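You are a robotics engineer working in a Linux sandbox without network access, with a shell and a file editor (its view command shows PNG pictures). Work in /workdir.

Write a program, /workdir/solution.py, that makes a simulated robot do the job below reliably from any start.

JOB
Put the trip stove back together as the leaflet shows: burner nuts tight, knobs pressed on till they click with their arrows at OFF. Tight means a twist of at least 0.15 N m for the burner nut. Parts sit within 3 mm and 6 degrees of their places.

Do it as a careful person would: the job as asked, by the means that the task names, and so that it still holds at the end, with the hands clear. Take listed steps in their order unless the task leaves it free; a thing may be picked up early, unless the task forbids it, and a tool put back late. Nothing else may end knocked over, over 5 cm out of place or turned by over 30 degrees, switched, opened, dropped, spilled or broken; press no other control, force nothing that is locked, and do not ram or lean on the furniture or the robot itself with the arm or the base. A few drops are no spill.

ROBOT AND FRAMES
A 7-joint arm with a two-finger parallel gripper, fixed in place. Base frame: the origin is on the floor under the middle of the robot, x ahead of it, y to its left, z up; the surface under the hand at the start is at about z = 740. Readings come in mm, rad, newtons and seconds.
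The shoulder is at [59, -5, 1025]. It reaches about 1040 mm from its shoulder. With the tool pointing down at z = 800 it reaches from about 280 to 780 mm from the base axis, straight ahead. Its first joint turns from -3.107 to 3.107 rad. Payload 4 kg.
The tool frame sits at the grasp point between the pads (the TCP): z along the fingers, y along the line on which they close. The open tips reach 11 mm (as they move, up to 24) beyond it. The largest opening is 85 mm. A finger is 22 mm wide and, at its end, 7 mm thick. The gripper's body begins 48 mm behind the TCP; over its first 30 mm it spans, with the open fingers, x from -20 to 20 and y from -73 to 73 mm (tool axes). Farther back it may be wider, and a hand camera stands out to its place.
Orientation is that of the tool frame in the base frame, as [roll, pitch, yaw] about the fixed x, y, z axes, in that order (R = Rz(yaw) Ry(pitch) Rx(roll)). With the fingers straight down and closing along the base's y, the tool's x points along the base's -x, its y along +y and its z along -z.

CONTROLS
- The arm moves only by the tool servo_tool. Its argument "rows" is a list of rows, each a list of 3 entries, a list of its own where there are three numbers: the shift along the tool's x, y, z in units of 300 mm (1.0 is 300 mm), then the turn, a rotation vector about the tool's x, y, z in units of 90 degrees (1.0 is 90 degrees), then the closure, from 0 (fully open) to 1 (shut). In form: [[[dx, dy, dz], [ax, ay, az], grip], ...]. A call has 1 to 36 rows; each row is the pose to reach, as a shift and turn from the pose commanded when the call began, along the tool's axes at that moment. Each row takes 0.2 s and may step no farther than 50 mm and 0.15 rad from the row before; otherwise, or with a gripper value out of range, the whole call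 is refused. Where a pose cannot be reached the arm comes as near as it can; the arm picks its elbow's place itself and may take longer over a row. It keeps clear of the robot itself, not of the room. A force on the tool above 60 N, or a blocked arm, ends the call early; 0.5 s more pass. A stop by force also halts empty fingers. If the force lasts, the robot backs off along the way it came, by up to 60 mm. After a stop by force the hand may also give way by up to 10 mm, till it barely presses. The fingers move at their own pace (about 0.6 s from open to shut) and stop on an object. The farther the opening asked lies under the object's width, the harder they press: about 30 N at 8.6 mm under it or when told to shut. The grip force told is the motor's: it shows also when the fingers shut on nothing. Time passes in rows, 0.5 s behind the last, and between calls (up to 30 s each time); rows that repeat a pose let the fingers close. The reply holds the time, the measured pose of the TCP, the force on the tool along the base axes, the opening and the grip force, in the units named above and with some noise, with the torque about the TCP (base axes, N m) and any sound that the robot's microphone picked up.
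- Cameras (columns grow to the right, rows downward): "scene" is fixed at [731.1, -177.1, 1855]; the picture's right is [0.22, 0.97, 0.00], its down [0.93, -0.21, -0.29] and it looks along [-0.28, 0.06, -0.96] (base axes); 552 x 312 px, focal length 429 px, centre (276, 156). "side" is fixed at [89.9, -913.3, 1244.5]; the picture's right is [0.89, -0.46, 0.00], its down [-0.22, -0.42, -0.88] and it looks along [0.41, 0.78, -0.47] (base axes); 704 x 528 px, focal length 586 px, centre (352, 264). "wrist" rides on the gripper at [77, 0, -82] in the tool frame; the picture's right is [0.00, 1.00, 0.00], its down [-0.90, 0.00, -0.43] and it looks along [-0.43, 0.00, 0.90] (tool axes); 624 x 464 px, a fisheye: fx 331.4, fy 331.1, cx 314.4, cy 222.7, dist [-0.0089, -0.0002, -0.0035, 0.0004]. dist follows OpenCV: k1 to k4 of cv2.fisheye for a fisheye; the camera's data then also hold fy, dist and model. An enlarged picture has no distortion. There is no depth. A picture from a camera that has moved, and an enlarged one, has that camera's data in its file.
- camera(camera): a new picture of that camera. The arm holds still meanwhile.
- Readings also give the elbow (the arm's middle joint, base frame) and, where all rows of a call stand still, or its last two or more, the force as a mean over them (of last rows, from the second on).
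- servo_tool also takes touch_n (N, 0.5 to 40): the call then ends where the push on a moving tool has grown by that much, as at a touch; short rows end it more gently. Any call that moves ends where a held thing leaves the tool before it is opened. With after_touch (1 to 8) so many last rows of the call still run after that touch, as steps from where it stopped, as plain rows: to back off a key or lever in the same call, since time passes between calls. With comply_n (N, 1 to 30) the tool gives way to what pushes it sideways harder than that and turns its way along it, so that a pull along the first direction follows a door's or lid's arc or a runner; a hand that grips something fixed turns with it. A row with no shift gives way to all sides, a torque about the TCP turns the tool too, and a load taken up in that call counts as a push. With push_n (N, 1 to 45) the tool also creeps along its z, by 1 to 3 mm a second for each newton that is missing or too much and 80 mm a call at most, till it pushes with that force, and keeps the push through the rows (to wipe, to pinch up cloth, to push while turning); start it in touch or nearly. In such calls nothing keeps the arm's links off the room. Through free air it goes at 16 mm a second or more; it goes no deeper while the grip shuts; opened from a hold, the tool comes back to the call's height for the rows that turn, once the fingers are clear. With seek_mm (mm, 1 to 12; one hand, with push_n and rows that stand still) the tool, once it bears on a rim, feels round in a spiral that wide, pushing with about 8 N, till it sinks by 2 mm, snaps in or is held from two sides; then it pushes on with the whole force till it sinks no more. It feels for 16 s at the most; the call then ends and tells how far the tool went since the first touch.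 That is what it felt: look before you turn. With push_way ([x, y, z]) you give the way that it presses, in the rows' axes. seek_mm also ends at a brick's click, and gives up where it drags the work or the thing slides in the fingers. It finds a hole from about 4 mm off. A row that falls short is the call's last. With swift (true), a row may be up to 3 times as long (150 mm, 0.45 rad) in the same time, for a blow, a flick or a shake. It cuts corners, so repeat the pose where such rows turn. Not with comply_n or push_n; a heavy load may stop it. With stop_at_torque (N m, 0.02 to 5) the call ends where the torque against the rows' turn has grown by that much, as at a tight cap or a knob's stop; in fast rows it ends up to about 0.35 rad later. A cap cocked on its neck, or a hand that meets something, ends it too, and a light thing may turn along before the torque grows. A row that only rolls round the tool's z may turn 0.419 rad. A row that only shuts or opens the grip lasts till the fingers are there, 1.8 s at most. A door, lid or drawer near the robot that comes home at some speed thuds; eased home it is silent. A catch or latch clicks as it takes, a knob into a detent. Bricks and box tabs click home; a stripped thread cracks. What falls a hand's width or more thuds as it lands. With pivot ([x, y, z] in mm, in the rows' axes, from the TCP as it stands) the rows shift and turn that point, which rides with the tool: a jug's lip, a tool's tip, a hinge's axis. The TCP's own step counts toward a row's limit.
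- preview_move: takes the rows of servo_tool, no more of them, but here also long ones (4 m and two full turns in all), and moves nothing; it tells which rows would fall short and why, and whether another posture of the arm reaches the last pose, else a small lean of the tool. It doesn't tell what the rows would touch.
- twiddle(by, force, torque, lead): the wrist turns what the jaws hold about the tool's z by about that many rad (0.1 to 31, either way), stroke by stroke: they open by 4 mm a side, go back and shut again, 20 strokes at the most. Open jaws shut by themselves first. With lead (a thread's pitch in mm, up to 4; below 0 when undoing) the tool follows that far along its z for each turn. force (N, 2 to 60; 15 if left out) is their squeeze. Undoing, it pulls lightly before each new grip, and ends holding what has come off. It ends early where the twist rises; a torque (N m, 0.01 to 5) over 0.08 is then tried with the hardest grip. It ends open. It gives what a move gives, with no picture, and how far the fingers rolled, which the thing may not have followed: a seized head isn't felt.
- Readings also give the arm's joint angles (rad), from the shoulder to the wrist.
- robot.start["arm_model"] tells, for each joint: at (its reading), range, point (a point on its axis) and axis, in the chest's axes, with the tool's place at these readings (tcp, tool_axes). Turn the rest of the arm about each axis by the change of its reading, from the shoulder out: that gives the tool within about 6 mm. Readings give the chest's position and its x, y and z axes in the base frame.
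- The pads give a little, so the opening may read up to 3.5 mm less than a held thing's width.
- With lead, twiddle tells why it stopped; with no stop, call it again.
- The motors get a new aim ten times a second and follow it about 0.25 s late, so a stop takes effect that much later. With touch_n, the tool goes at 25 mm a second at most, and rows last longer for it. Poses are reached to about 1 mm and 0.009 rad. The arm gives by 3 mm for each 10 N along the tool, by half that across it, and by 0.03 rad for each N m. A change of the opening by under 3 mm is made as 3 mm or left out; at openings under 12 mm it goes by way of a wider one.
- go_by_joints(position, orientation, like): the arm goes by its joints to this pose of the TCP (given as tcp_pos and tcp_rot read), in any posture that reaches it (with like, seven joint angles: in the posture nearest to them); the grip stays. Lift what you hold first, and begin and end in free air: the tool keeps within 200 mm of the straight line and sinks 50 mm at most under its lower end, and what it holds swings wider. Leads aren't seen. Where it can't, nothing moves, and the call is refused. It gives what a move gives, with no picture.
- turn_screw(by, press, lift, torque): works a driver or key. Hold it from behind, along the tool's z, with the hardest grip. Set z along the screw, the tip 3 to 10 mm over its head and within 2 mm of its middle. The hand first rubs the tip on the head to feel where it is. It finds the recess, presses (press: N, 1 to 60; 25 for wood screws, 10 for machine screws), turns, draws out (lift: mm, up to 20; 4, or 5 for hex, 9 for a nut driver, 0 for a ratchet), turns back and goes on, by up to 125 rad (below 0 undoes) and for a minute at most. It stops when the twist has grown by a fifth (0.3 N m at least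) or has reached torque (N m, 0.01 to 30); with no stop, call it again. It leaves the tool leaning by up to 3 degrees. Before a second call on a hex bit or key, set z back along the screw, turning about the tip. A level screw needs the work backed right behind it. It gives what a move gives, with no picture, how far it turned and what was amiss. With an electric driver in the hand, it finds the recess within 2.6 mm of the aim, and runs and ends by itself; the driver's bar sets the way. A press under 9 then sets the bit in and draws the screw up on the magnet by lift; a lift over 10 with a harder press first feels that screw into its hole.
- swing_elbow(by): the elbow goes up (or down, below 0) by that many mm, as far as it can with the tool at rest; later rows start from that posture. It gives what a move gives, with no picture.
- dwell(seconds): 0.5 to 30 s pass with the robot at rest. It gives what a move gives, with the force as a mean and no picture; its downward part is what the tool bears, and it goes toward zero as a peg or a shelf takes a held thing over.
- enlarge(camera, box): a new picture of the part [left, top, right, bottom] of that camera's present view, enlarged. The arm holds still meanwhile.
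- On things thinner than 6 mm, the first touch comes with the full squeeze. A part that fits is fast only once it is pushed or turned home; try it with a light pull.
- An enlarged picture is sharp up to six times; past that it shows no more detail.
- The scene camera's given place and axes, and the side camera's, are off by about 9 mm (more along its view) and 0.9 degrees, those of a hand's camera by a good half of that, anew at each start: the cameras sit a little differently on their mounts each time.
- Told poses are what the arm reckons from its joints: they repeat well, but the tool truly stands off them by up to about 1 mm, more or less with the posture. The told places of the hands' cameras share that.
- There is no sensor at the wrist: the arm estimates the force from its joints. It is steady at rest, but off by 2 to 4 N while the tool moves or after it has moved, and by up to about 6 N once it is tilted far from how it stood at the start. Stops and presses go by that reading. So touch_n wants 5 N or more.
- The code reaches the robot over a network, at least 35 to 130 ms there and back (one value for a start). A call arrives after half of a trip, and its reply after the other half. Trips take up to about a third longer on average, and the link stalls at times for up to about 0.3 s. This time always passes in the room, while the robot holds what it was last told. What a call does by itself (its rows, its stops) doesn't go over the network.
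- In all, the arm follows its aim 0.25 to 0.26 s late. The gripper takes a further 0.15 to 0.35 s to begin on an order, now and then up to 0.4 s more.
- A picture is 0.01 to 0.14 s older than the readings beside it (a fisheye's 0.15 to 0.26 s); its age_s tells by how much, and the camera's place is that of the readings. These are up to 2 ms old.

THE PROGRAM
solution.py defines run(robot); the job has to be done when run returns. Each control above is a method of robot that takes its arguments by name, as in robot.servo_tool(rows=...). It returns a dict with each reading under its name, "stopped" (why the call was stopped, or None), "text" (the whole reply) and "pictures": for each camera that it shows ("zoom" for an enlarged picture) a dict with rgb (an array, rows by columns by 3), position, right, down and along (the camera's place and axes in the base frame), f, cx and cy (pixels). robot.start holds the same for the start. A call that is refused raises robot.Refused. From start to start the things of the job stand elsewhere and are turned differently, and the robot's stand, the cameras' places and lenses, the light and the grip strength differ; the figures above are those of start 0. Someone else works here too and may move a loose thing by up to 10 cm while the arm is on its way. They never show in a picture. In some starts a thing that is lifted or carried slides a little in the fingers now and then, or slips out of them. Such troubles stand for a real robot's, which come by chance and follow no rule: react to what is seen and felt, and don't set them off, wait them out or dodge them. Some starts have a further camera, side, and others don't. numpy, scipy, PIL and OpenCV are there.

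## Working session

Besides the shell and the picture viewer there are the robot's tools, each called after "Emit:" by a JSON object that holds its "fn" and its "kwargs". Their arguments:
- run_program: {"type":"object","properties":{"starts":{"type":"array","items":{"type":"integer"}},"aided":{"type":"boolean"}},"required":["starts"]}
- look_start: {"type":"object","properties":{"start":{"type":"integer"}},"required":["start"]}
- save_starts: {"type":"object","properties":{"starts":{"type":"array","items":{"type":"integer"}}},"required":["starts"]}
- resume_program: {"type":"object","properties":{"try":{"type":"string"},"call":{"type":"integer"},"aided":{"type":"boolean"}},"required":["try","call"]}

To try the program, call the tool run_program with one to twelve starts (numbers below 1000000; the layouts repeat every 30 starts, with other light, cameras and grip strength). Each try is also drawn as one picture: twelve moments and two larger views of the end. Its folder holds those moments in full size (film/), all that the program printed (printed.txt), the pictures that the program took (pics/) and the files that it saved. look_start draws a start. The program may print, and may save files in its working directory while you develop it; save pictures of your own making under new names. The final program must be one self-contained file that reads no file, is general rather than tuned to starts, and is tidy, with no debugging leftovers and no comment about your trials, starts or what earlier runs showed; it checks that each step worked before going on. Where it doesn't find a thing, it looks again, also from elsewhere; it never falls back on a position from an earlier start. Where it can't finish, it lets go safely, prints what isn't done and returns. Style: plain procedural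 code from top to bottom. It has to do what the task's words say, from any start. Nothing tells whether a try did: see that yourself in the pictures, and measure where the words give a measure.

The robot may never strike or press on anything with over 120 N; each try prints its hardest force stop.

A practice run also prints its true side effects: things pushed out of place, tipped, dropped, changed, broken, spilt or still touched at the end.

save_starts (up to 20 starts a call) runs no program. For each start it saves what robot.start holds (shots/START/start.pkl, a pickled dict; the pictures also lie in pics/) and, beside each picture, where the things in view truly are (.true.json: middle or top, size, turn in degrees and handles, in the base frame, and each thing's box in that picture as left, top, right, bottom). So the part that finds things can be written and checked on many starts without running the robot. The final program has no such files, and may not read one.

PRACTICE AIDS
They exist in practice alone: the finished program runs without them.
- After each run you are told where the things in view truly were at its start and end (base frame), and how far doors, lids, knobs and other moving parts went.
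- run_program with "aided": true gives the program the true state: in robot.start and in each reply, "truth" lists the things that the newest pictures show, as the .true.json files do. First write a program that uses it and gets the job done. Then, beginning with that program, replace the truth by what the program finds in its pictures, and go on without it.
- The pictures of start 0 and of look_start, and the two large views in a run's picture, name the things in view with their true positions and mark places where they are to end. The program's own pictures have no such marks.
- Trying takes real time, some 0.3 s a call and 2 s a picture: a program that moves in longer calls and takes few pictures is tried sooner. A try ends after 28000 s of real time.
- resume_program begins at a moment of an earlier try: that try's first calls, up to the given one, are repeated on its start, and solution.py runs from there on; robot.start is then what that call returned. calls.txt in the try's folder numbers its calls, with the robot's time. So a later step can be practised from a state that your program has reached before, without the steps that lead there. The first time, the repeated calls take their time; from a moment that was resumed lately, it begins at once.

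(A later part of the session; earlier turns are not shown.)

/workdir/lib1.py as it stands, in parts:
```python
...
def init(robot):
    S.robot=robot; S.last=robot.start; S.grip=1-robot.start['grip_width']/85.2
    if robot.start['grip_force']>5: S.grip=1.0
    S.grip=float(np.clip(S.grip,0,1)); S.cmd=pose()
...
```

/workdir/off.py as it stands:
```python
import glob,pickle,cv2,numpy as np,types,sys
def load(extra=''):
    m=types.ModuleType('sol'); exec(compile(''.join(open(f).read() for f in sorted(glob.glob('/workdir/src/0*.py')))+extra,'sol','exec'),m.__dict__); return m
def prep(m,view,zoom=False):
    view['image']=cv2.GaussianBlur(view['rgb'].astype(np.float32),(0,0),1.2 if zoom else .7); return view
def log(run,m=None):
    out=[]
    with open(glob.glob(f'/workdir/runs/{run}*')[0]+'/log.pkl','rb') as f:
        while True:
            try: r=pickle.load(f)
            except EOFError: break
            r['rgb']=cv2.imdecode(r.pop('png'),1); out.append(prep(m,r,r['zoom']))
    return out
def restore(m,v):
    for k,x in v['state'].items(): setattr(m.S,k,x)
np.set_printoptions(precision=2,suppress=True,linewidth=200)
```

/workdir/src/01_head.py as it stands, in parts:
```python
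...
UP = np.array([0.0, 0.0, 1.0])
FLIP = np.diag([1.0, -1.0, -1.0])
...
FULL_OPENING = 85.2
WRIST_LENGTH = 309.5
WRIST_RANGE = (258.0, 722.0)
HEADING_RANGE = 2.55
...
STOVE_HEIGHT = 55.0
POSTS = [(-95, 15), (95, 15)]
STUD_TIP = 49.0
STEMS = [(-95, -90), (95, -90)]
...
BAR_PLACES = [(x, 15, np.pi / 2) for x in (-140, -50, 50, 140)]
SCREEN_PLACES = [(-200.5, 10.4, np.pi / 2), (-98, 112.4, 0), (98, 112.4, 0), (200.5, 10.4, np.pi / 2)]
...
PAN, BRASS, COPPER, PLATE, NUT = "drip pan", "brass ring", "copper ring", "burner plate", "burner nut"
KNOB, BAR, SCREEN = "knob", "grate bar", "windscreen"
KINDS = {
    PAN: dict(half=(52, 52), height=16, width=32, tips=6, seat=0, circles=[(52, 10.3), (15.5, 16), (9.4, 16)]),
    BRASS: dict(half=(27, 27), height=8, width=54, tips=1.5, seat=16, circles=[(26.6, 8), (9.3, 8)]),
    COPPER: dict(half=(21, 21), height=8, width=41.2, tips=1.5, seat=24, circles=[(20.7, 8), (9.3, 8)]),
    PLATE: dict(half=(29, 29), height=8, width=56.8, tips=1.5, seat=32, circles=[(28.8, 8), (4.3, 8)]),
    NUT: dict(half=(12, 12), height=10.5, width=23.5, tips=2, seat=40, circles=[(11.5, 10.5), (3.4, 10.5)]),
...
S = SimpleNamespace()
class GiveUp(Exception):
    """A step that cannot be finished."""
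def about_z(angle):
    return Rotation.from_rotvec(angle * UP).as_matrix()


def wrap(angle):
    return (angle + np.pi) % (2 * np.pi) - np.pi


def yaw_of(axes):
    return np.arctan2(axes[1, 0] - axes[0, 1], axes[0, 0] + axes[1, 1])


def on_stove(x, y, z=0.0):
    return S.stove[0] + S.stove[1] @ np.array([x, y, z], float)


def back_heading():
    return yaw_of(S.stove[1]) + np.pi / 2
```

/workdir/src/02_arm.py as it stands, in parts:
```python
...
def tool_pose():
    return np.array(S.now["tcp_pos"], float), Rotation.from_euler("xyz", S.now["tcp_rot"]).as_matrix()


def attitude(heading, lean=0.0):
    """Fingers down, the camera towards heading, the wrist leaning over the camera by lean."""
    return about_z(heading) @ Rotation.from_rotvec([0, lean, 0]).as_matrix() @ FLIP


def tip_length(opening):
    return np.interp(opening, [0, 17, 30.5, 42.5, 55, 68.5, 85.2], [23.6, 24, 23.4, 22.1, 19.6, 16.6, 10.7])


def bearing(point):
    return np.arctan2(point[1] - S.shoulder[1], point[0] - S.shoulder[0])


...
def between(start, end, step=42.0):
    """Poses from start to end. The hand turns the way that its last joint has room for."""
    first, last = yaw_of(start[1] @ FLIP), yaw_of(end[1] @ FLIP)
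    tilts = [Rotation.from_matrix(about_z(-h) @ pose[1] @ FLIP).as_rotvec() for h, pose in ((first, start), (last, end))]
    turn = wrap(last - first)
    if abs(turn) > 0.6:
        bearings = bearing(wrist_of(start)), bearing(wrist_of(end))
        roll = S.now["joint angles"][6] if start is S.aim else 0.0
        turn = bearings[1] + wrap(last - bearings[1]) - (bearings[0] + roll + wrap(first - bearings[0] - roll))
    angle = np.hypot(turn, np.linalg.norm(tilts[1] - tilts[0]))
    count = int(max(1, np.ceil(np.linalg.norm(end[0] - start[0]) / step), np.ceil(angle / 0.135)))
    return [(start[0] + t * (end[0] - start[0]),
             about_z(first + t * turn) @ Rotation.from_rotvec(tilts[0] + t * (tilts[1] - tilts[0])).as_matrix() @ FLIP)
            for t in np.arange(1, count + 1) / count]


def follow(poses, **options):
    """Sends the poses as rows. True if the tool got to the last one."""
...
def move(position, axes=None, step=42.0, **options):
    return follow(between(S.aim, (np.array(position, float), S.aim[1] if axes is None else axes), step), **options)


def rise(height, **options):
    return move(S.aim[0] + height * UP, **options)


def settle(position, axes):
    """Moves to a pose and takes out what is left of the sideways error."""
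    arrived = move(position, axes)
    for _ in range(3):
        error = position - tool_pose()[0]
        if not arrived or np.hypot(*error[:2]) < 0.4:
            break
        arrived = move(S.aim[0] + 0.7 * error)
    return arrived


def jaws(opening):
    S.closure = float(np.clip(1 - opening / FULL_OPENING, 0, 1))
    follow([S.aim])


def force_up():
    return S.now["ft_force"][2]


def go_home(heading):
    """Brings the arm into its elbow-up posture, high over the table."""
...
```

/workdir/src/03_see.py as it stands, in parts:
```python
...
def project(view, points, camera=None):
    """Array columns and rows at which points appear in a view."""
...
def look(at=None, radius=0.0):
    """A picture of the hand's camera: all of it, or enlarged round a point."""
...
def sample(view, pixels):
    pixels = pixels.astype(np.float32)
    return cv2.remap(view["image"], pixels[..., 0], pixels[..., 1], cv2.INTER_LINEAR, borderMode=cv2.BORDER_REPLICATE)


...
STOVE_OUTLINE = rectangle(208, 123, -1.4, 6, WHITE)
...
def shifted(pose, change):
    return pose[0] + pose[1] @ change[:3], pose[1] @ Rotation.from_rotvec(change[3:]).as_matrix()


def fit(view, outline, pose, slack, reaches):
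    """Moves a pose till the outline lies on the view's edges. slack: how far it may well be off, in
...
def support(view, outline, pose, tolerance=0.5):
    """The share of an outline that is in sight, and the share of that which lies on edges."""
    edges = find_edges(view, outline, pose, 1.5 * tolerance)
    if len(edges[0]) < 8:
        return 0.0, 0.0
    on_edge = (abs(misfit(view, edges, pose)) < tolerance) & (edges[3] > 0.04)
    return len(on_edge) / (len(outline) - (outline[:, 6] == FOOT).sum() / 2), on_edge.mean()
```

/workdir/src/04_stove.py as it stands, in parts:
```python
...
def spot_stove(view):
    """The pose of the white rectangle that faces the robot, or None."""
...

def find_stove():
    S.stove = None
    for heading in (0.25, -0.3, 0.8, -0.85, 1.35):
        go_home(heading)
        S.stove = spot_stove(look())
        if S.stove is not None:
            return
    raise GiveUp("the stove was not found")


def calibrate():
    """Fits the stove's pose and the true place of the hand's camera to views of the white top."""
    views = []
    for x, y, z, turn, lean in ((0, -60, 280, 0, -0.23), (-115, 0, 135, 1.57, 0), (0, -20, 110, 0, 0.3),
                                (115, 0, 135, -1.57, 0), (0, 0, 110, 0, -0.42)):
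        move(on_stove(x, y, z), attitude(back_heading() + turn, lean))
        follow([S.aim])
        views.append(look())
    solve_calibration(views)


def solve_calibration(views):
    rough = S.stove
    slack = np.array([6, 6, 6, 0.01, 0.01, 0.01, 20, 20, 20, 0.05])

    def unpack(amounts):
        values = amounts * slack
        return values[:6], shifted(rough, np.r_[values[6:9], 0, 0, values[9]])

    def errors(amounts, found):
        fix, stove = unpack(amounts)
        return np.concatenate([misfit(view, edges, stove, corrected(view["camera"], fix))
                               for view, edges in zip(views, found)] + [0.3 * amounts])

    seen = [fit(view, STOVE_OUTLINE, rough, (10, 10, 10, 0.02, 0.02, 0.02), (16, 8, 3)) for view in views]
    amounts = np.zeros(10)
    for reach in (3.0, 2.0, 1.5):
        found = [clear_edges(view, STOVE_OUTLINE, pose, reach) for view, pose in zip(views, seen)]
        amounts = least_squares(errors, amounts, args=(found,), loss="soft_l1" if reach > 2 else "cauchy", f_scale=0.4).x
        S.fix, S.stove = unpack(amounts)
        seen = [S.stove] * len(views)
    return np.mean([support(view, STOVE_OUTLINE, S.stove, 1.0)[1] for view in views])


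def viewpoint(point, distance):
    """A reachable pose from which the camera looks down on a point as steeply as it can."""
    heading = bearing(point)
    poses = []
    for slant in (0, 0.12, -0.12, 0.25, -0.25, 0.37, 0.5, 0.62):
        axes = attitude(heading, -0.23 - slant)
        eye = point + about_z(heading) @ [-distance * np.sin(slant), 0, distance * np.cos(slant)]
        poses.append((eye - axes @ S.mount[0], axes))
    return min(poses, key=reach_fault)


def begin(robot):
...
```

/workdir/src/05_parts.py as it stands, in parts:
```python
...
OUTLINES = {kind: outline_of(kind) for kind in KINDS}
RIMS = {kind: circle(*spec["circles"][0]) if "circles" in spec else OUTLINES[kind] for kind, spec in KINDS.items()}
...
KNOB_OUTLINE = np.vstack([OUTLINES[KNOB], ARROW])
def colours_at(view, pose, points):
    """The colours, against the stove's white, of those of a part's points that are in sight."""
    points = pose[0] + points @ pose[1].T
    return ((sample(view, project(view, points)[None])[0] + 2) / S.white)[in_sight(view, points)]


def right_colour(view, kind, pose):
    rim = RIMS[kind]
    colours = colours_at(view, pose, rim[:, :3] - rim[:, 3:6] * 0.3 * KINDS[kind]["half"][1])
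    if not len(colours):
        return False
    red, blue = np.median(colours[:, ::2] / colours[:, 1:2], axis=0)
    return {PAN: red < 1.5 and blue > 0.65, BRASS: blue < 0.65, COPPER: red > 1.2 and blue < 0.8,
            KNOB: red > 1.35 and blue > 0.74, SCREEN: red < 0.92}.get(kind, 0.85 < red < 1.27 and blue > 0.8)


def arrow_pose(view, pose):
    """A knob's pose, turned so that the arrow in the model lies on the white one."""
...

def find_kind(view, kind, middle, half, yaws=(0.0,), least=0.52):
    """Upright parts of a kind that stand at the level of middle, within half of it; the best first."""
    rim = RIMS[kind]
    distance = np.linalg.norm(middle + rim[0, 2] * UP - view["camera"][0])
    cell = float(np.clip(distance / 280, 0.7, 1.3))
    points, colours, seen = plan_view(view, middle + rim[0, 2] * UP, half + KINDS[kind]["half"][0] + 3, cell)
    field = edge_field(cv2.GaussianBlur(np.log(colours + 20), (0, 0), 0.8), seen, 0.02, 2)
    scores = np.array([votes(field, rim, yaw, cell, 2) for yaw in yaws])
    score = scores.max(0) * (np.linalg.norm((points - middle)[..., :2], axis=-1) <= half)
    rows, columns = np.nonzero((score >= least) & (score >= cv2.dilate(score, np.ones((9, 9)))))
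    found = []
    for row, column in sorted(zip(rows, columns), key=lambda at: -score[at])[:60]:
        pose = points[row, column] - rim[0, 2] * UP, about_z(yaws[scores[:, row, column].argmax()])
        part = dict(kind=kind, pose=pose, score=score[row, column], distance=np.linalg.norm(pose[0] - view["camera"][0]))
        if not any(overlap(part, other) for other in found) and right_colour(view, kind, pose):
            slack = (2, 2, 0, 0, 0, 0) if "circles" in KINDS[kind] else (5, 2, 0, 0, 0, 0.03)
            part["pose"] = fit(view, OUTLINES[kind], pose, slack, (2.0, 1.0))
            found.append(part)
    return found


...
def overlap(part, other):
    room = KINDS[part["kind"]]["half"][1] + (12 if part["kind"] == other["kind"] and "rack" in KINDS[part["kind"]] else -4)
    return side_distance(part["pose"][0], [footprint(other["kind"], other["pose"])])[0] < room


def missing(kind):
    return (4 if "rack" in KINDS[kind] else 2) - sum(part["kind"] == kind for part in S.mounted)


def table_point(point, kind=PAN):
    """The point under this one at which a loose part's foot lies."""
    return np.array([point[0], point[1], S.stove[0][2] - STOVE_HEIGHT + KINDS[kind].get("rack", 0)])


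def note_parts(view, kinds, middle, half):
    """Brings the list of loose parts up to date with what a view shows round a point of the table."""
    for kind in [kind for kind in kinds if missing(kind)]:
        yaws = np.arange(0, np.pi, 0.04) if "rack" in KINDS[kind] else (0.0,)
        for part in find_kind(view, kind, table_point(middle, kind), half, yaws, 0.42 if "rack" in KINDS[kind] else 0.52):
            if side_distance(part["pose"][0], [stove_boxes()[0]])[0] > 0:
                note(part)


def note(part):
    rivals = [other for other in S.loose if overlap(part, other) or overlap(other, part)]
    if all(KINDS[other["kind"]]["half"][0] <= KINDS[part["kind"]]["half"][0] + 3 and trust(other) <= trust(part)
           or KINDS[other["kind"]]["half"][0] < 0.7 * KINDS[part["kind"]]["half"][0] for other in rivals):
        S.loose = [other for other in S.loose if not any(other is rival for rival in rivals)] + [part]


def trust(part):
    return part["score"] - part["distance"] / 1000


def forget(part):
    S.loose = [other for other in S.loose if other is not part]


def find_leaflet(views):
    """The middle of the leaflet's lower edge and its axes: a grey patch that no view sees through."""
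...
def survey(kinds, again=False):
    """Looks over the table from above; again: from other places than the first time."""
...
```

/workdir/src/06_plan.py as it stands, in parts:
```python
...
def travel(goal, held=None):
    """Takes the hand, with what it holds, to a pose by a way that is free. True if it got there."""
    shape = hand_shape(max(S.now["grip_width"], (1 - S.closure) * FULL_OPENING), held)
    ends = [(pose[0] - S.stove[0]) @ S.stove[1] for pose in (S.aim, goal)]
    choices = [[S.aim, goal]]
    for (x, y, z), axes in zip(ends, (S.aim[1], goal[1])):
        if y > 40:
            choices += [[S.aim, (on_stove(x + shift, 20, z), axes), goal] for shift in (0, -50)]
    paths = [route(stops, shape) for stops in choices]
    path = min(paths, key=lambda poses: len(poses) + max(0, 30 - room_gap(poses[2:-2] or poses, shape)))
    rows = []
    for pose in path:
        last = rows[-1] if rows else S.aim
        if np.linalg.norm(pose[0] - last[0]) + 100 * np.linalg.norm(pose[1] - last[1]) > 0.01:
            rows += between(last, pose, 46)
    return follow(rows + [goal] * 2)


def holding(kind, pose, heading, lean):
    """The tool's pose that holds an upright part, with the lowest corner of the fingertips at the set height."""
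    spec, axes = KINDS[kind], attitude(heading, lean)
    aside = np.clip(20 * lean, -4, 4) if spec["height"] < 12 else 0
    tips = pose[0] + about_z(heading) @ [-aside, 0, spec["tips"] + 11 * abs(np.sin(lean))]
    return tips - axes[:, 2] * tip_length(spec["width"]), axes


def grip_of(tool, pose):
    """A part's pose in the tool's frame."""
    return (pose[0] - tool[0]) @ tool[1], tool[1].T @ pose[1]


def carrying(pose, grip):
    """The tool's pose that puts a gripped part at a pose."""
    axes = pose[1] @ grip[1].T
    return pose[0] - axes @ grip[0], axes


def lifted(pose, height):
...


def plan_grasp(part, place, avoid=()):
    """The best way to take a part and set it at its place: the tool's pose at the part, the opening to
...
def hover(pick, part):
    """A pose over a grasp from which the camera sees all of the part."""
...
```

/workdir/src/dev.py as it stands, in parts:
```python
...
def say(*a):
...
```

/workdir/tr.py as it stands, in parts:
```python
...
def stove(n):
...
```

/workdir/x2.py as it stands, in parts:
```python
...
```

View /workdir/v/a.png

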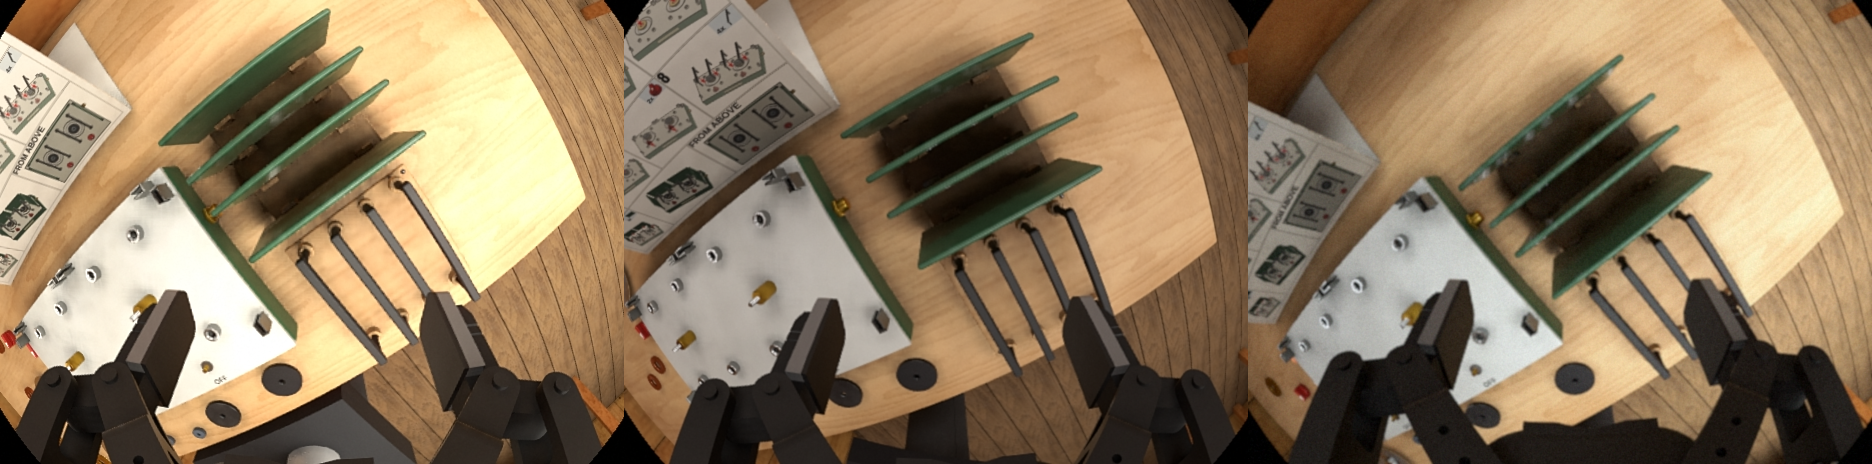

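```bash
cd /workdir && python3 - <<'EOF'
s=open('src/05_parts.py').read()
s=s.replace('''    rim = RIMS[kind]
    colours = colours_at(view, pose, rim[:, :3] - rim[:, 3:6] * 0.3 * KINDS[kind]["half"][1])
''','''    rim, inward = RIMS[kind], KINDS[kind]["half"][1] * (1 if "rack" in KINDS[kind] else 0.3)
    colours = colours_at(view, pose, rim[:, :3] - inward * rim[:, 3:6])
''')
s=s.replace('''        yaws = np.arange(0, np.pi, 0.04) if "rack" in KINDS[kind] else (0.0,)
        for part in find_kind(view, kind, table_point(middle, kind), half, yaws, 0.42 if "rack" in KINDS[kind] else 0.52):
''','''        yaws = np.arange(0, np.pi, 0.05) if "rack" in KINDS[kind] else (0.0,)
        for part in find_kind(view, kind, table_point(middle, kind), half, yaws):
''').replace('least=0.52','least=0.58')
a=s.index('def note(part)'); b=s.index('def forget')
s=s[:a]+'''def note(part):
    """Of two finds in the same spot, the clearer and nearer one stays."""
    rivals = [other for other in S.loose if overlap(part, other) or overlap(other, part)]
    if all(trust(other) <= trust(part) for other in rivals):
        S.loose = [other for other in S.loose if not any(other is rival for rival in rivals)] + [part]


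def trust(part):
    return part["score"] - part["distance"] / 1000 + 0.15 * (part["kind"] == PAN)


'''+s[b:]
open('src/05_parts.py','w').write(s)

s=open('src/04_stove.py').read()
a=s.index('def calibrate'); b=s.index('def solve_calibration')
s=s[:a]+'''def calibrate():
    """Fits the stove's pose and the true place of the hand's camera to views of the white top."""
    views = []
    for x, y, z, turn, lean in ((0, -60, 280, 0, -0.23), (-115, 0, 135, 1.57, 0), (0, -20, 110, 0, 0.3),
                                (115, 0, 135, -1.57, 0), (0, 0, 110, 0, -0.42)):
        goal = on_stove(x, y, z), attitude(back_heading() + turn, lean)
        follow(between(S.aim, goal) + [goal] * 2)
        views.append(look())
    quality = solve_calibration(views)
    bare = np.array([[x, y, 0] for x in (-180, -20, 20, 180) for y in (-30, 0, 30, 55)])
    S.white = np.median(sample(views[0], project(views[0], S.stove[0] + bare @ S.stove[1].T)[None])[0], axis=0)
    return views if quality > 0.7 else None


'''+s[b:]
a=s.index('def find_stove'); b=s.index('def calibrate')
s=s[:a]+s[b:]
a=s.index('def viewpoint')
s=s[:a]+'''def find_stove():
    """Finds the stove and calibrates the camera on it. Gives the views that were taken of it."""
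    for heading in (0.25, -0.3, 0.8, -0.85, 1.35):
        S.stove, S.fix = None, np.zeros(6)
        go_home(heading)
        S.stove = spot_stove(look())
        views = None if S.stove is None else calibrate()
        if views:
            return views
    raise GiveUp("the stove was not found")


def stove_in_place():
    share, good = support(look(), STOVE_OUTLINE, S.stove, 1.8)
    return share < 0.15 or good > 0.4


'''+s[a:]
open('src/04_stove.py','w').write(s)
s=open('src/02_arm.py').read()
s=s.replace('''        move(position, axes)
''','''        move(position, axes)
    follow([S.aim])
''')
open('src/02_arm.py','w').write(s)
s=open('src/01_head.py').read()
s=s.replace('WRIST_RANGE = (258.0, 722.0)','WRIST_RANGE = (254.0, 725.0)')
open('src/01_head.py','w').write(s)
EOF
cat > src/07_job.py <<'EOF'


# ---------------------------------------------------------------- taking a part

def top_of(kind, pose):
    return pose[0] + pose[1][:, 2] * KINDS[kind]["height"]


def in_hand(kind):
    return abs(S.now["grip_width"] - KINDS[kind]["width"]) < 3.5 and S.now["grip_force"] > 8


def choose(kind):
    """The loose part of a kind to take next. Looks round the table when none is known."""
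    for again in (False, True, None):
        known = sorted((part for part in S.loose if part["kind"] == kind), key=lambda part: -part["score"])
        if known:
            return min(known[:missing(kind)], key=lambda part: np.linalg.norm(part["pose"][0] - S.shoulder) - 300 * part["score"])
        if again is not None:
            survey([other for other in KINDS if ("rack" in KINDS[other]) == ("rack" in KINDS[kind])], again)
    raise GiveUp(f"no loose {kind} was found")


def closer_look(part, pick):
    """Looks at a part from just over it. Gives it as it lies now, or None if it is not there."""
    kind, (position, axes) = part["kind"], part["pose"]
    travel(hover(pick, part))
    view = look(top_of(kind, part["pose"]), KINDS[kind]["half"][0] + 55)
    forget(part)
    if "rack" in KINDS[kind]:
        found = find_kind(view, kind, position, 40, yaw_of(axes) + np.arange(-0.1, 0.11, 0.025), 0.5)
        found = [other for other in found if abs((other["pose"][0] - position) @ axes[:, 1]) < 20]
    else:
        note_parts(view, [other for other in KINDS if "circles" in KINDS[other] and other != kind], position, 85)
        found = find_kind(view, kind, position, 30, least=0.45)
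    if not found:
        return None
    fresh = found[0]
    if kind == KNOB:
        fresh["pose"] = arrow_pose(view, fresh["pose"])
    S.loose = [other for other in S.loose if not overlap(fresh, other) and not overlap(other, fresh)] + [fresh]
    return fresh


def look_round(point, kind):
    """Searches the table round a point from higher up."""
    travel(viewpoint(table_point(point, kind) + KINDS[kind]["height"] * UP, 290))
    note_parts(look(), [other for other in KINDS if ("rack" in KINDS[other]) == ("rack" in KINDS[kind])], point, 220)


def approach(kind, place, avoid):
    """Finds a part and comes over it. Gives the part and the plan for it, or None."""
    part = choose(kind)
    plan = plan_grasp(dict(part, kind=BRASS) if False else part, place, avoid)
    for _ in range(3):
        S.closure = 1 - min(FULL_OPENING, KINDS[kind]["width"] + 16) / FULL_OPENING
        fresh = closer_look(part, plan[0])
        if fresh is None:
            look_round(part["pose"][0], kind)
            return None
        shift = (fresh["pose"][0] - part["pose"][0]) @ part["pose"][1]
        part, plan = fresh, plan_grasp(fresh, place, avoid)
        if np.hypot(*shift[:2]) < 12 and ("rack" not in KINDS[kind] or abs(shift[1]) < 4):
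            break
    return part, plan


def grasp(part, plan):
    """Takes a part and lifts it clear. Gives what is held, or None."""
    kind, spec = part["kind"], KINDS[part["kind"]]
    pick, opening, taken, _ = plan
    above = lifted(pick, spec["height"] - spec["tips"] + 8)
    S.closure = 1 - opening / FULL_OPENING
    if np.linalg.norm(above[1] - S.aim[1]) > 0.3 or np.hypot(*(above[0] - S.aim[0])[:2]) > 8:
        travel(lifted(above, 22))
    settle(*above) if "rack" in spec else move(*above)
    rise(pick[0][2] - tool_pose()[0][2], step=5, touch_n=7)
    short = tool_pose()[0][2] - pick[0][2]
    say("grasp", kind, "short %.1f" % short, S.now["stopped"] or "", "lean %.2f" % np.arcsin(-pick[1][2, 0]), "open", opening)
    if short > 3:
        rise(40)
        return None
    if S.now["stopped"]:
        rise(1.2)
    jaws(0)
    say("shut", S.now["grip_width"], S.now["grip_force"], S.now["ft_force"])
    if not in_hand(kind):
        jaws(opening)
        rise(40)
        return None
    grip = grip_of(tool_pose(), taken)
    grip[0][1] = 0
    forget(part)
    if "rack" in spec:
        rise(28, step=10)
    return dict(kind=kind, grip=grip, origin=taken)


# ---------------------------------------------------------------- setting a part in

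def held_pose(held):
    position, axes = tool_pose()
    return position + axes @ held["grip"][0], axes @ held["grip"][1]


def measure_grip(held):
    """Looks at the part in the hand and corrects its pose in the tool's frame."""
    kind, expected = held["kind"], held_pose(held)
    view = look(top_of(kind, expected), KINDS[kind]["half"][0] * 1.15 + 8)
    outline = KNOB_OUTLINE if kind == KNOB else OUTLINES[kind]
    slack = (3, 0.5, 3, 0, 0.02, 0) if "rack" in KINDS[kind] else (3, 1, 3, 0, 0.03, 0.05 * (kind == KNOB))
    poses = [fit(view, outline, shifted(expected, np.array([x, 0, z, 0, 0, 0])), slack, (2.5, 1.2, 0.6))
             for x, z in ((0, 0), (0, -3), (-3, 0), (3, 0))]
    scores = [support(view, outline, pose, 0.3)[1] for pose in poses]
    pose = poses[int(np.argmax(np.array(scores) + [0.03, 0, 0, 0]))]
    change = grip_of(expected, pose)
    say("in hand", kind, change[0], np.degrees(Rotation.from_matrix(change[1]).as_rotvec()), np.array(scores))
    if max(scores) > 0.4 and np.linalg.norm(change[0][::2]) > 1.5:
        held["grip"] = grip_of(view["tool"], pose)
        held["grip"][0][1] = 0
    return max(scores) > 0.4


def insert(held, placed, entry, enough):
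    """Lowers a held part on to its place, from entry over it. True once its foot is within enough of it."""
    kind = held["kind"]
    travel(lifted(carrying(placed, held["grip"]), entry + 9), held)
    if not in_hand(kind):
        return False
    say("stove ok", stove_in_place())
    for offset in ((0, 0), (0, 0), (1.3, 0), (-1.3, 0), (0, 1.3), (0, -1.3), (2, 2), (-2, -2), (2, -2), (-2, 2)):
        if not any(offset):
            measure_grip(held)
        goal = carrying((placed[0] + placed[1] @ [*offset, 0], placed[1]), held["grip"])
        settle(*lifted(goal, entry + 4))
        rise(goal[0][2] - 3 - tool_pose()[0][2], step=4, touch_n=8)
        gap = tool_pose()[0][2] - goal[0][2]
        say("insert", kind, offset, "gap %.1f" % gap, (tool_pose()[0] - goal[0])[:2], S.now["ft_force"], S.now["grip_width"], (S.now["stopped"] or "")[:60])
        if not in_hand(kind):
            return False
        if gap < enough:
            return True
        rise(entry + 9 - gap, step=10)
    return False


def let_go(kind, height=45):
    jaws(KINDS[kind]["width"] + 10)
    rise(height)
    follow([S.aim])


def seated(kind, placed):
    """Looks whether a part sits at its place."""
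    view = look(top_of(kind, placed), KINDS[kind]["half"][0] * 1.15 + 10)
    pose = arrow_pose(view, placed) if kind == KNOB else placed
    slack = (2, 2, 2, 0, 0.01, 0.01) if "rack" in KINDS[kind] else (2, 2, 2, 0.02, 0.02, 0.05 * (kind == KNOB))
    outline = KNOB_OUTLINE if kind == KNOB else OUTLINES[kind]
    pose = fit(view, outline, pose, slack, (2.5, 1.2, 0.6))
    shift, turn = grip_of(placed, pose)
    good = support(view, outline, pose, 0.4)[1]
    say("seated", kind, shift, np.degrees(Rotation.from_matrix(turn).as_rotvec()), "%.2f" % good)
    return good > 0.4 and np.linalg.norm(shift) < 3


def tighten(place):
    """Runs a nut that sits on its stud down the thread and draws it tight."""
    opening, start = KINDS[NUT]["width"] + 9, back_heading()
    foot = S.nut_foot
    tool = holding(NUT, (np.array([*place[0][:2], foot]), None), start - 0.0, 0)
    move(*lifted(tool, 4))
    heading = bearing(place[0])
    turned = 0.0
    for _ in range(10):
        height = tool[0][2] - turned / (2 * np.pi)
        first = np.array([*tool[0][:2], height]), attitude(heading + 2.3)
        here = heading + wrap(yaw_of(S.aim[1] @ FLIP) - heading)
        count = int(np.ceil(abs(heading + 2.3 - here) / 0.38))
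        follow([(S.aim[0], attitude(here + (heading + 2.3 - here) * k / count)) for k in range(1, count + 1)])
        settle(*first)
        jaws(0)
        say("nut grip", S.now["grip_width"], S.now["ft_force"], S.now["moment"], S.now["joint angles"])
        if not in_hand(NUT):
            jaws(opening)
            return False
        origin = S.aim[0]
        follow([(origin - turn / (2 * np.pi) * UP, attitude(heading + 2.3 - turn)) for turn in np.linspace(0, 4.6, 14)[1:]],
               stop_at_torque=0.25)
        stroke = 2.3 - wrap(yaw_of(tool_pose()[1] @ FLIP) - heading)
        turned += stroke
        stopped = S.now["stopped"]
        say("stroke %.2f %.1f" % (stroke, turned), S.now["tcp_pos"], S.now["ft_force"], S.now["moment"], (stopped or "")[:70])
        if stopped:
            break
        jaws(opening)
    for _ in range(3):
        S.now = S.robot.twiddle(by=8, force=15, torque=0.25, lead=1)
        S.aim, S.closure = tool_pose(), 1 - S.now["grip_width"] / FULL_OPENING
        say("twiddle", S.now["tcp_pos"], S.now["moment"], S.now["joint angles"], S.now["text"][-130:].replace("\n", " | "))
        if S.now["stopped"]:
            break
    tight = bool(S.now["stopped"])
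    rise(25)
    move(*lifted(tool, 40))
    follow([S.aim] * 2)
    return tight


def press_knob(place):
    """Takes a knob that sits on its stem by the rib, which lines the arrow up, and presses it home."""
    axes = attitude(yaw_of(place[1]))
    down = np.array([*place[0][:2], S.stove[0][2] + 3.4 + 12 + 1.5 + tip_length(9)])
    rise(26)
    S.closure = 1 - 19 / FULL_OPENING
    settle(down + 16 * UP, axes)
    rise(-16, step=4, touch_n=7)
    jaws(0)
    say("rib", S.now["grip_width"], tool_pose()[0] - down, S.now["ft_force"])
    heard = False
    for force in (12, 24, 34):
        follow([S.aim] * 6, push_n=force)
        say("press", force, tool_pose()[0] - down, S.now["ft_force"], S.now["text"].split("heard")[1:])
        heard |= "heard" in S.now["text"]
    jaws(22)
    rise(40)
    follow([S.aim])
    return heard


def mount(kind, place):
    """Fetches a part of a kind and sets it at its place."""
    entry, enough = {NUT: (9, 7.8), KNOB: (12, 5), BAR: (12, 2), SCREEN: (24, 2)}.get(kind, (STUD_TIP - KINDS[kind]["seat"], 2))
    avoid = []
    for _ in range(8):
        found = approach(kind, place, avoid)
        if found is None:
            continue
        part, plan = found
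        held = grasp(part, plan)
        if held is None:
            avoid.append(yaw_of(plan[0][1] @ FLIP))
            continue
        if not insert(held, plan[3], entry, enough):
            say("LOST" if not in_hand(kind) else "STUCK", kind, S.now["text"][-300:])
            if in_hand(kind):
                raise GiveUp(f"a {kind} does not go in")
            point = tool_pose()[0]
            look()
            S.closure = 0.0
            look_round(point, kind)
            continue
        S.nut_foot = held_pose(held)[0][2]
        if kind in (NUT, KNOB):
            jaws(KINDS[kind]["width"] + 9)
            done = tighten(place) if kind == NUT else press_knob(place)
        else:
            let_go(kind)
            done = True
        if not (seated(kind, place if kind == KNOB else plan[3]) and done):
            say("NOT SEATED", kind)
        S.mounted.append(dict(kind=kind, pose=place))
        return
    raise GiveUp(f"a {kind} could not be mounted")


def steps():
    """The leaflet's steps in their order: a kind of part and its place on the stove (x, y, turn)."""
    burners = [(kind, (x, y, np.pi / 2)) for kind in (PAN, BRASS, COPPER, PLATE, NUT) for x, y in POSTS[::-1]]
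    return (burners + [(KNOB, (x, y, np.pi / 2)) for x, y in STEMS[::-1]]
            + [(BAR, place) for place in BAR_PLACES] + [(SCREEN, place) for place in SCREEN_PLACES])


def run(robot):
    begin(robot)
    try:
        views = find_stove()
        say("stove", S.stove[0], np.degrees(yaw_of(S.stove[1])), S.fix[:3], np.degrees(S.fix[3:]))
        S.leaflet = (on_stove(0, 140, -STOVE_HEIGHT), S.stove[1]), 330
        find_leaflet(views + survey(list(KINDS)))
        say("found", {kind: sum(part["kind"] == kind for part in S.loose) for kind in KINDS})
        for kind, (x, y, turn) in steps():
            mount(kind, (on_stove(x, y, KINDS[kind]["seat"]), S.stove[1] @ about_z(turn)))
        travel((on_stove(0, -60, 280), attitude(back_heading(), -0.23)))
        look()
    except GiveUp as reason:
        print("Not done:", reason)
EOF
sed -i 's/plan_grasp(dict(part, kind=BRASS) if False else part, place, avoid)/plan_grasp(part, place, avoid)/' src/07_job.py
python3 x2.py | cut -c1-200 | awk '/==/{print} !/==/{printf "%s", substr($0,1,18)} /windscreen/{print ""}'
```

```text
== 5 12.4 leaflet [-18.83 173.59 -55.  ] 8.0 215
   drip pan 2 ['[-   brass ring 2 ['   copper ring 2 [   burner plate 2    burner nut 2 ['   knob 2 ['[-284.   grate bar 4 ['[   windscreen 4 ['
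== 12 12.3 leaflet [ 47.36 166.42 -55.  ] -6.0 215
   drip pan 2 ['[-   brass ring 2 ['   copper ring 2 [   burner plate 2    burner nut 2 ['   knob 2 ['[-358.   grate bar 4 ['[   windscreen 5 ['
== 13 12.6 leaflet [-12.01 212.57 -55.  ] 3.0 215
   drip pan 2 ['[-   brass ring 2 ['   copper ring 2 [   burner plate 2    burner nut 2 ['   knob 2 ['[-356.   grate bar 4 ['[   windscreen 5 ['
== 23 12.3 leaflet [ 56.54 159.64 -55.  ] -3.0 215
   drip pan 2 ['[-   brass ring 3 ['   copper ring 2 [   burner plate 2    burner nut 2 ['   knob 2 ['[-301.   grate bar 4 ['[   windscreen 5 ['
== 22 12.0 leaflet [-122.34  201.11  -55.  ] -8.0 215
   drip pan 2 ['[-   brass ring 2 ['   copper ring 2 [   burner plate 2    burner nut 2 ['   knob 2 ['[-326.   grate bar 4 ['[   windscreen 5 ['
== 6 12.6 leaflet [-54.57 180.15 -55.  ] 3.0 215
   drip pan 2 ['[-   brass ring 2 ['   copper ring 2 [   burner plate 2    burner nut 2 ['   knob 2 ['[-357.   grate bar 4 ['[   windscreen 4 ['
```

```bash
cd /workdir && wc -l src/*.py && cat src/01_head.py src/02_arm.py
```

```text
   83 src/01_head.py
  108 src/02_arm.py
  205 src/03_see.py
   95 src/04_stove.py
  147 src/05_parts.py
  155 src/06_plan.py
  286 src/07_job.py
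   19 src/dev.py
    9 src/t1.py
 1107 total
"""Puts the two-burner trip stove back together, step by step as its leaflet shows.

Lengths are in mm and angles in rad. A pose is a pair (position, 3x3 axes) in the base frame.
The stove's frame has its origin in the middle of the white top, x to the right and y to the back.
A part's frame has its origin in the middle of its foot and z up; its x runs along a bar or a
screen, and against the arrow of a knob.
"""
from types import SimpleNamespace

import cv2
import numpy as np
from scipy.optimize import least_squares
from scipy.spatial.transform import Rotation

UP = np.array([0.0, 0.0, 1.0])
FLIP = np.diag([1.0, -1.0, -1.0])

# The robot.
FULL_OPENING = 85.2
WRIST_LENGTH = 309.5
WRIST_RANGE = (254.0, 725.0)
HEADING_RANGE = 2.55
HOME_JOINTS = [0.0, 0.3, 0.0, 1.6, 0.0, 1.2, 0.0]

# The stove.
TABLE_Z = 740.0
STOVE_HEIGHT = 55.0
POSTS = [(-95, 15), (95, 15)]
STUD_TIP = 49.0
STEMS = [(-95, -90), (95, -90)]
SOCKETS = [(x, y) for x in (-140, -50, 50, 140) for y in (-55, 85)]
BAR_PLACES = [(x, 15, np.pi / 2) for x in (-140, -50, 50, 140)]
SCREEN_PLACES = [(-200.5, 10.4, np.pi / 2), (-98, 112.4, 0), (98, 112.4, 0), (200.5, 10.4, np.pi / 2)]

# Points round the stove to look down on (x, y, z), from how far, and how far round them to search.
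FIRST_SURVEY = [(345, 40, 60, 260, 170), (340, -140, 15, 260, 170), (20, -190, -55, 330, 290),
                (-380, -140, -55, 350, 290), (-400, 140, -55, 350, 290)]
SECOND_SURVEY = [(-290, 230, -55, 300, 260), (-500, 0, -55, 300, 260), (-220, -200, -55, 300, 260),
                 (150, -200, -55, 300, 260), (400, -80, 15, 300, 260), (380, 120, 60, 260, 220)]

# The parts. half: half length and half width; width: what the jaws read on it; tips: how high over
# its foot the fingertips hold it; seat: its foot over the stove's top; circles: radius and height of
# the edges that are seen from above; rack: its foot over the table.
PAN, BRASS, COPPER, PLATE, NUT = "drip pan", "brass ring", "copper ring", "burner plate", "burner nut"
KNOB, BAR, SCREEN = "knob", "grate bar", "windscreen"
KINDS = {
    PAN: dict(half=(52, 52), height=16, width=32, tips=6, seat=0, circles=[(52, 10.3), (15.5, 16), (9.4, 16)]),
    BRASS: dict(half=(27, 27), height=8, width=54, tips=1.5, seat=16, circles=[(26.6, 8), (9.3, 8)]),
    COPPER: dict(half=(21, 21), height=8, width=41.2, tips=1.5, seat=24, circles=[(20.7, 8), (9.3, 8)]),
    PLATE: dict(half=(29, 29), height=8, width=56.8, tips=1.5, seat=32, circles=[(28.8, 8), (4.3, 8)]),
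    NUT: dict(half=(12, 12), height=10.5, width=23.5, tips=2, seat=40, circles=[(11.5, 10.5), (3.4, 10.5)]),
    KNOB: dict(half=(17, 17), height=24.5, width=34, tips=3, seat=1.5, circles=[(17, 11.5)]),
    BAR: dict(half=(78, 5), height=63, width=10, tips=48, seat=0, rack=8),
    SCREEN: dict(half=(90, 3), height=108, width=5.5, tips=83, seat=0, rack=8),
}

# What the program knows at the moment: the last reading, the pose and grip last asked for, the
# camera's correction, the stove's pose, the loose parts in sight and the parts that are mounted.
S = SimpleNamespace()


class GiveUp(Exception):
    """A step that cannot be finished."""


def about_z(angle):
    return Rotation.from_rotvec(angle * UP).as_matrix()


def wrap(angle):
    return (angle + np.pi) % (2 * np.pi) - np.pi


def yaw_of(axes):
    return np.arctan2(axes[1, 0] - axes[0, 1], axes[0, 0] + axes[1, 1])


def on_stove(x, y, z=0.0):
    return S.stove[0] + S.stove[1] @ np.array([x, y, z], float)


def back_heading():
    return yaw_of(S.stove[1]) + np.pi / 2


# ---------------------------------------------------------------- the arm

def tool_pose():
    return np.array(S.now["tcp_pos"], float), Rotation.from_euler("xyz", S.now["tcp_rot"]).as_matrix()


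def attitude(heading, lean=0.0):
    """Fingers down, the camera towards heading, the wrist leaning over the camera by lean."""
    return about_z(heading) @ Rotation.from_rotvec([0, lean, 0]).as_matrix() @ FLIP


def tip_length(opening):
    return np.interp(opening, [0, 17, 30.5, 42.5, 55, 68.5, 85.2], [23.6, 24, 23.4, 22.1, 19.6, 16.6, 10.7])


def bearing(point):
    return np.arctan2(point[1] - S.shoulder[1], point[0] - S.shoulder[0])


def wrist_of(pose):
    return pose[0] - WRIST_LENGTH * pose[1][:, 2]


def reach_fault(pose):
    """How far, roughly in mm, a pose lies outside of what the arm reaches with ease."""
    wrist = wrist_of(pose)
    span = wrist - S.shoulder
    roll = abs(wrap(yaw_of(pose[1] @ FLIP) - bearing(wrist)))
    distance = np.linalg.norm(span)
    return max(0, WRIST_RANGE[0] - distance, distance - WRIST_RANGE[1], 170 - np.hypot(*span[:2]),
               200 * (roll - HEADING_RANGE))


def between(start, end, step=42.0):
    """Poses from start to end. The hand turns the way that its last joint has room for."""
    first, last = yaw_of(start[1] @ FLIP), yaw_of(end[1] @ FLIP)
    tilts = [Rotation.from_matrix(about_z(-h) @ pose[1] @ FLIP).as_rotvec() for h, pose in ((first, start), (last, end))]
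    turn = wrap(last - first)
    if abs(turn) > 0.6:
        bearings = bearing(wrist_of(start)), bearing(wrist_of(end))
        roll = S.now["joint angles"][6] if start is S.aim else 0.0
        turn = bearings[1] + wrap(last - bearings[1]) - (bearings[0] + roll + wrap(first - bearings[0] - roll))
    angle = np.hypot(turn, np.linalg.norm(tilts[1] - tilts[0]))
    count = int(max(1, np.ceil(np.linalg.norm(end[0] - start[0]) / step), np.ceil(angle / 0.135)))
    return [(start[0] + t * (end[0] - start[0]),
             about_z(first + t * turn) @ Rotation.from_rotvec(tilts[0] + t * (tilts[1] - tilts[0])).as_matrix() @ FLIP)
            for t in np.arange(1, count + 1) / count]


def follow(poses, **options):
    """Sends the poses as rows. True if the tool got to the last one."""
    for first in range(0, len(poses), 36):
        batch = poses[first:first + 36]
        origin, axes = S.aim
        rows = [[list((p - origin) @ axes / 300), list(Rotation.from_matrix(axes.T @ a).as_rotvec() / (np.pi / 2)),
                 S.closure] for p, a in batch]
        S.now = S.robot.servo_tool(rows=rows, **options)
        here = tool_pose()
        missed = np.linalg.norm(here[0] - batch[-1][0]) > 6 or np.trace(here[1].T @ batch[-1][1]) < 2.997
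        if S.now["stopped"] or missed or "push_n" in options:
            S.aim = here
            return False
        S.aim = batch[-1]
    return True


def move(position, axes=None, step=42.0, **options):
    return follow(between(S.aim, (np.array(position, float), S.aim[1] if axes is None else axes), step), **options)


def rise(height, **options):
    return move(S.aim[0] + height * UP, **options)


def settle(position, axes):
    """Moves to a pose and takes out what is left of the sideways error."""
    arrived = move(position, axes)
    for _ in range(3):
        error = position - tool_pose()[0]
        if not arrived or np.hypot(*error[:2]) < 0.4:
            break
        arrived = move(S.aim[0] + 0.7 * error)
    return arrived


def jaws(opening):
    S.closure = float(np.clip(1 - opening / FULL_OPENING, 0, 1))
    follow([S.aim])


def force_up():
    return S.now["ft_force"][2]


def go_home(heading):
    """Brings the arm into its elbow-up posture, high over the table."""
    rise(max(0.0, 1090 - S.aim[0][2]))
    position = about_z(heading) @ [370, 0, 1100] + S.shoulder * [1, 1, 0]
    axes = attitude(heading, -0.25)
    try:
        S.now = S.robot.go_by_joints(position=list(position), like=[heading] + HOME_JOINTS[1:],
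                                     orientation=list(Rotation.from_matrix(axes).as_euler("xyz")))
        S.aim = tool_pose()
    except S.robot.Refused:
        move(position, axes)
    follow([S.aim])
```

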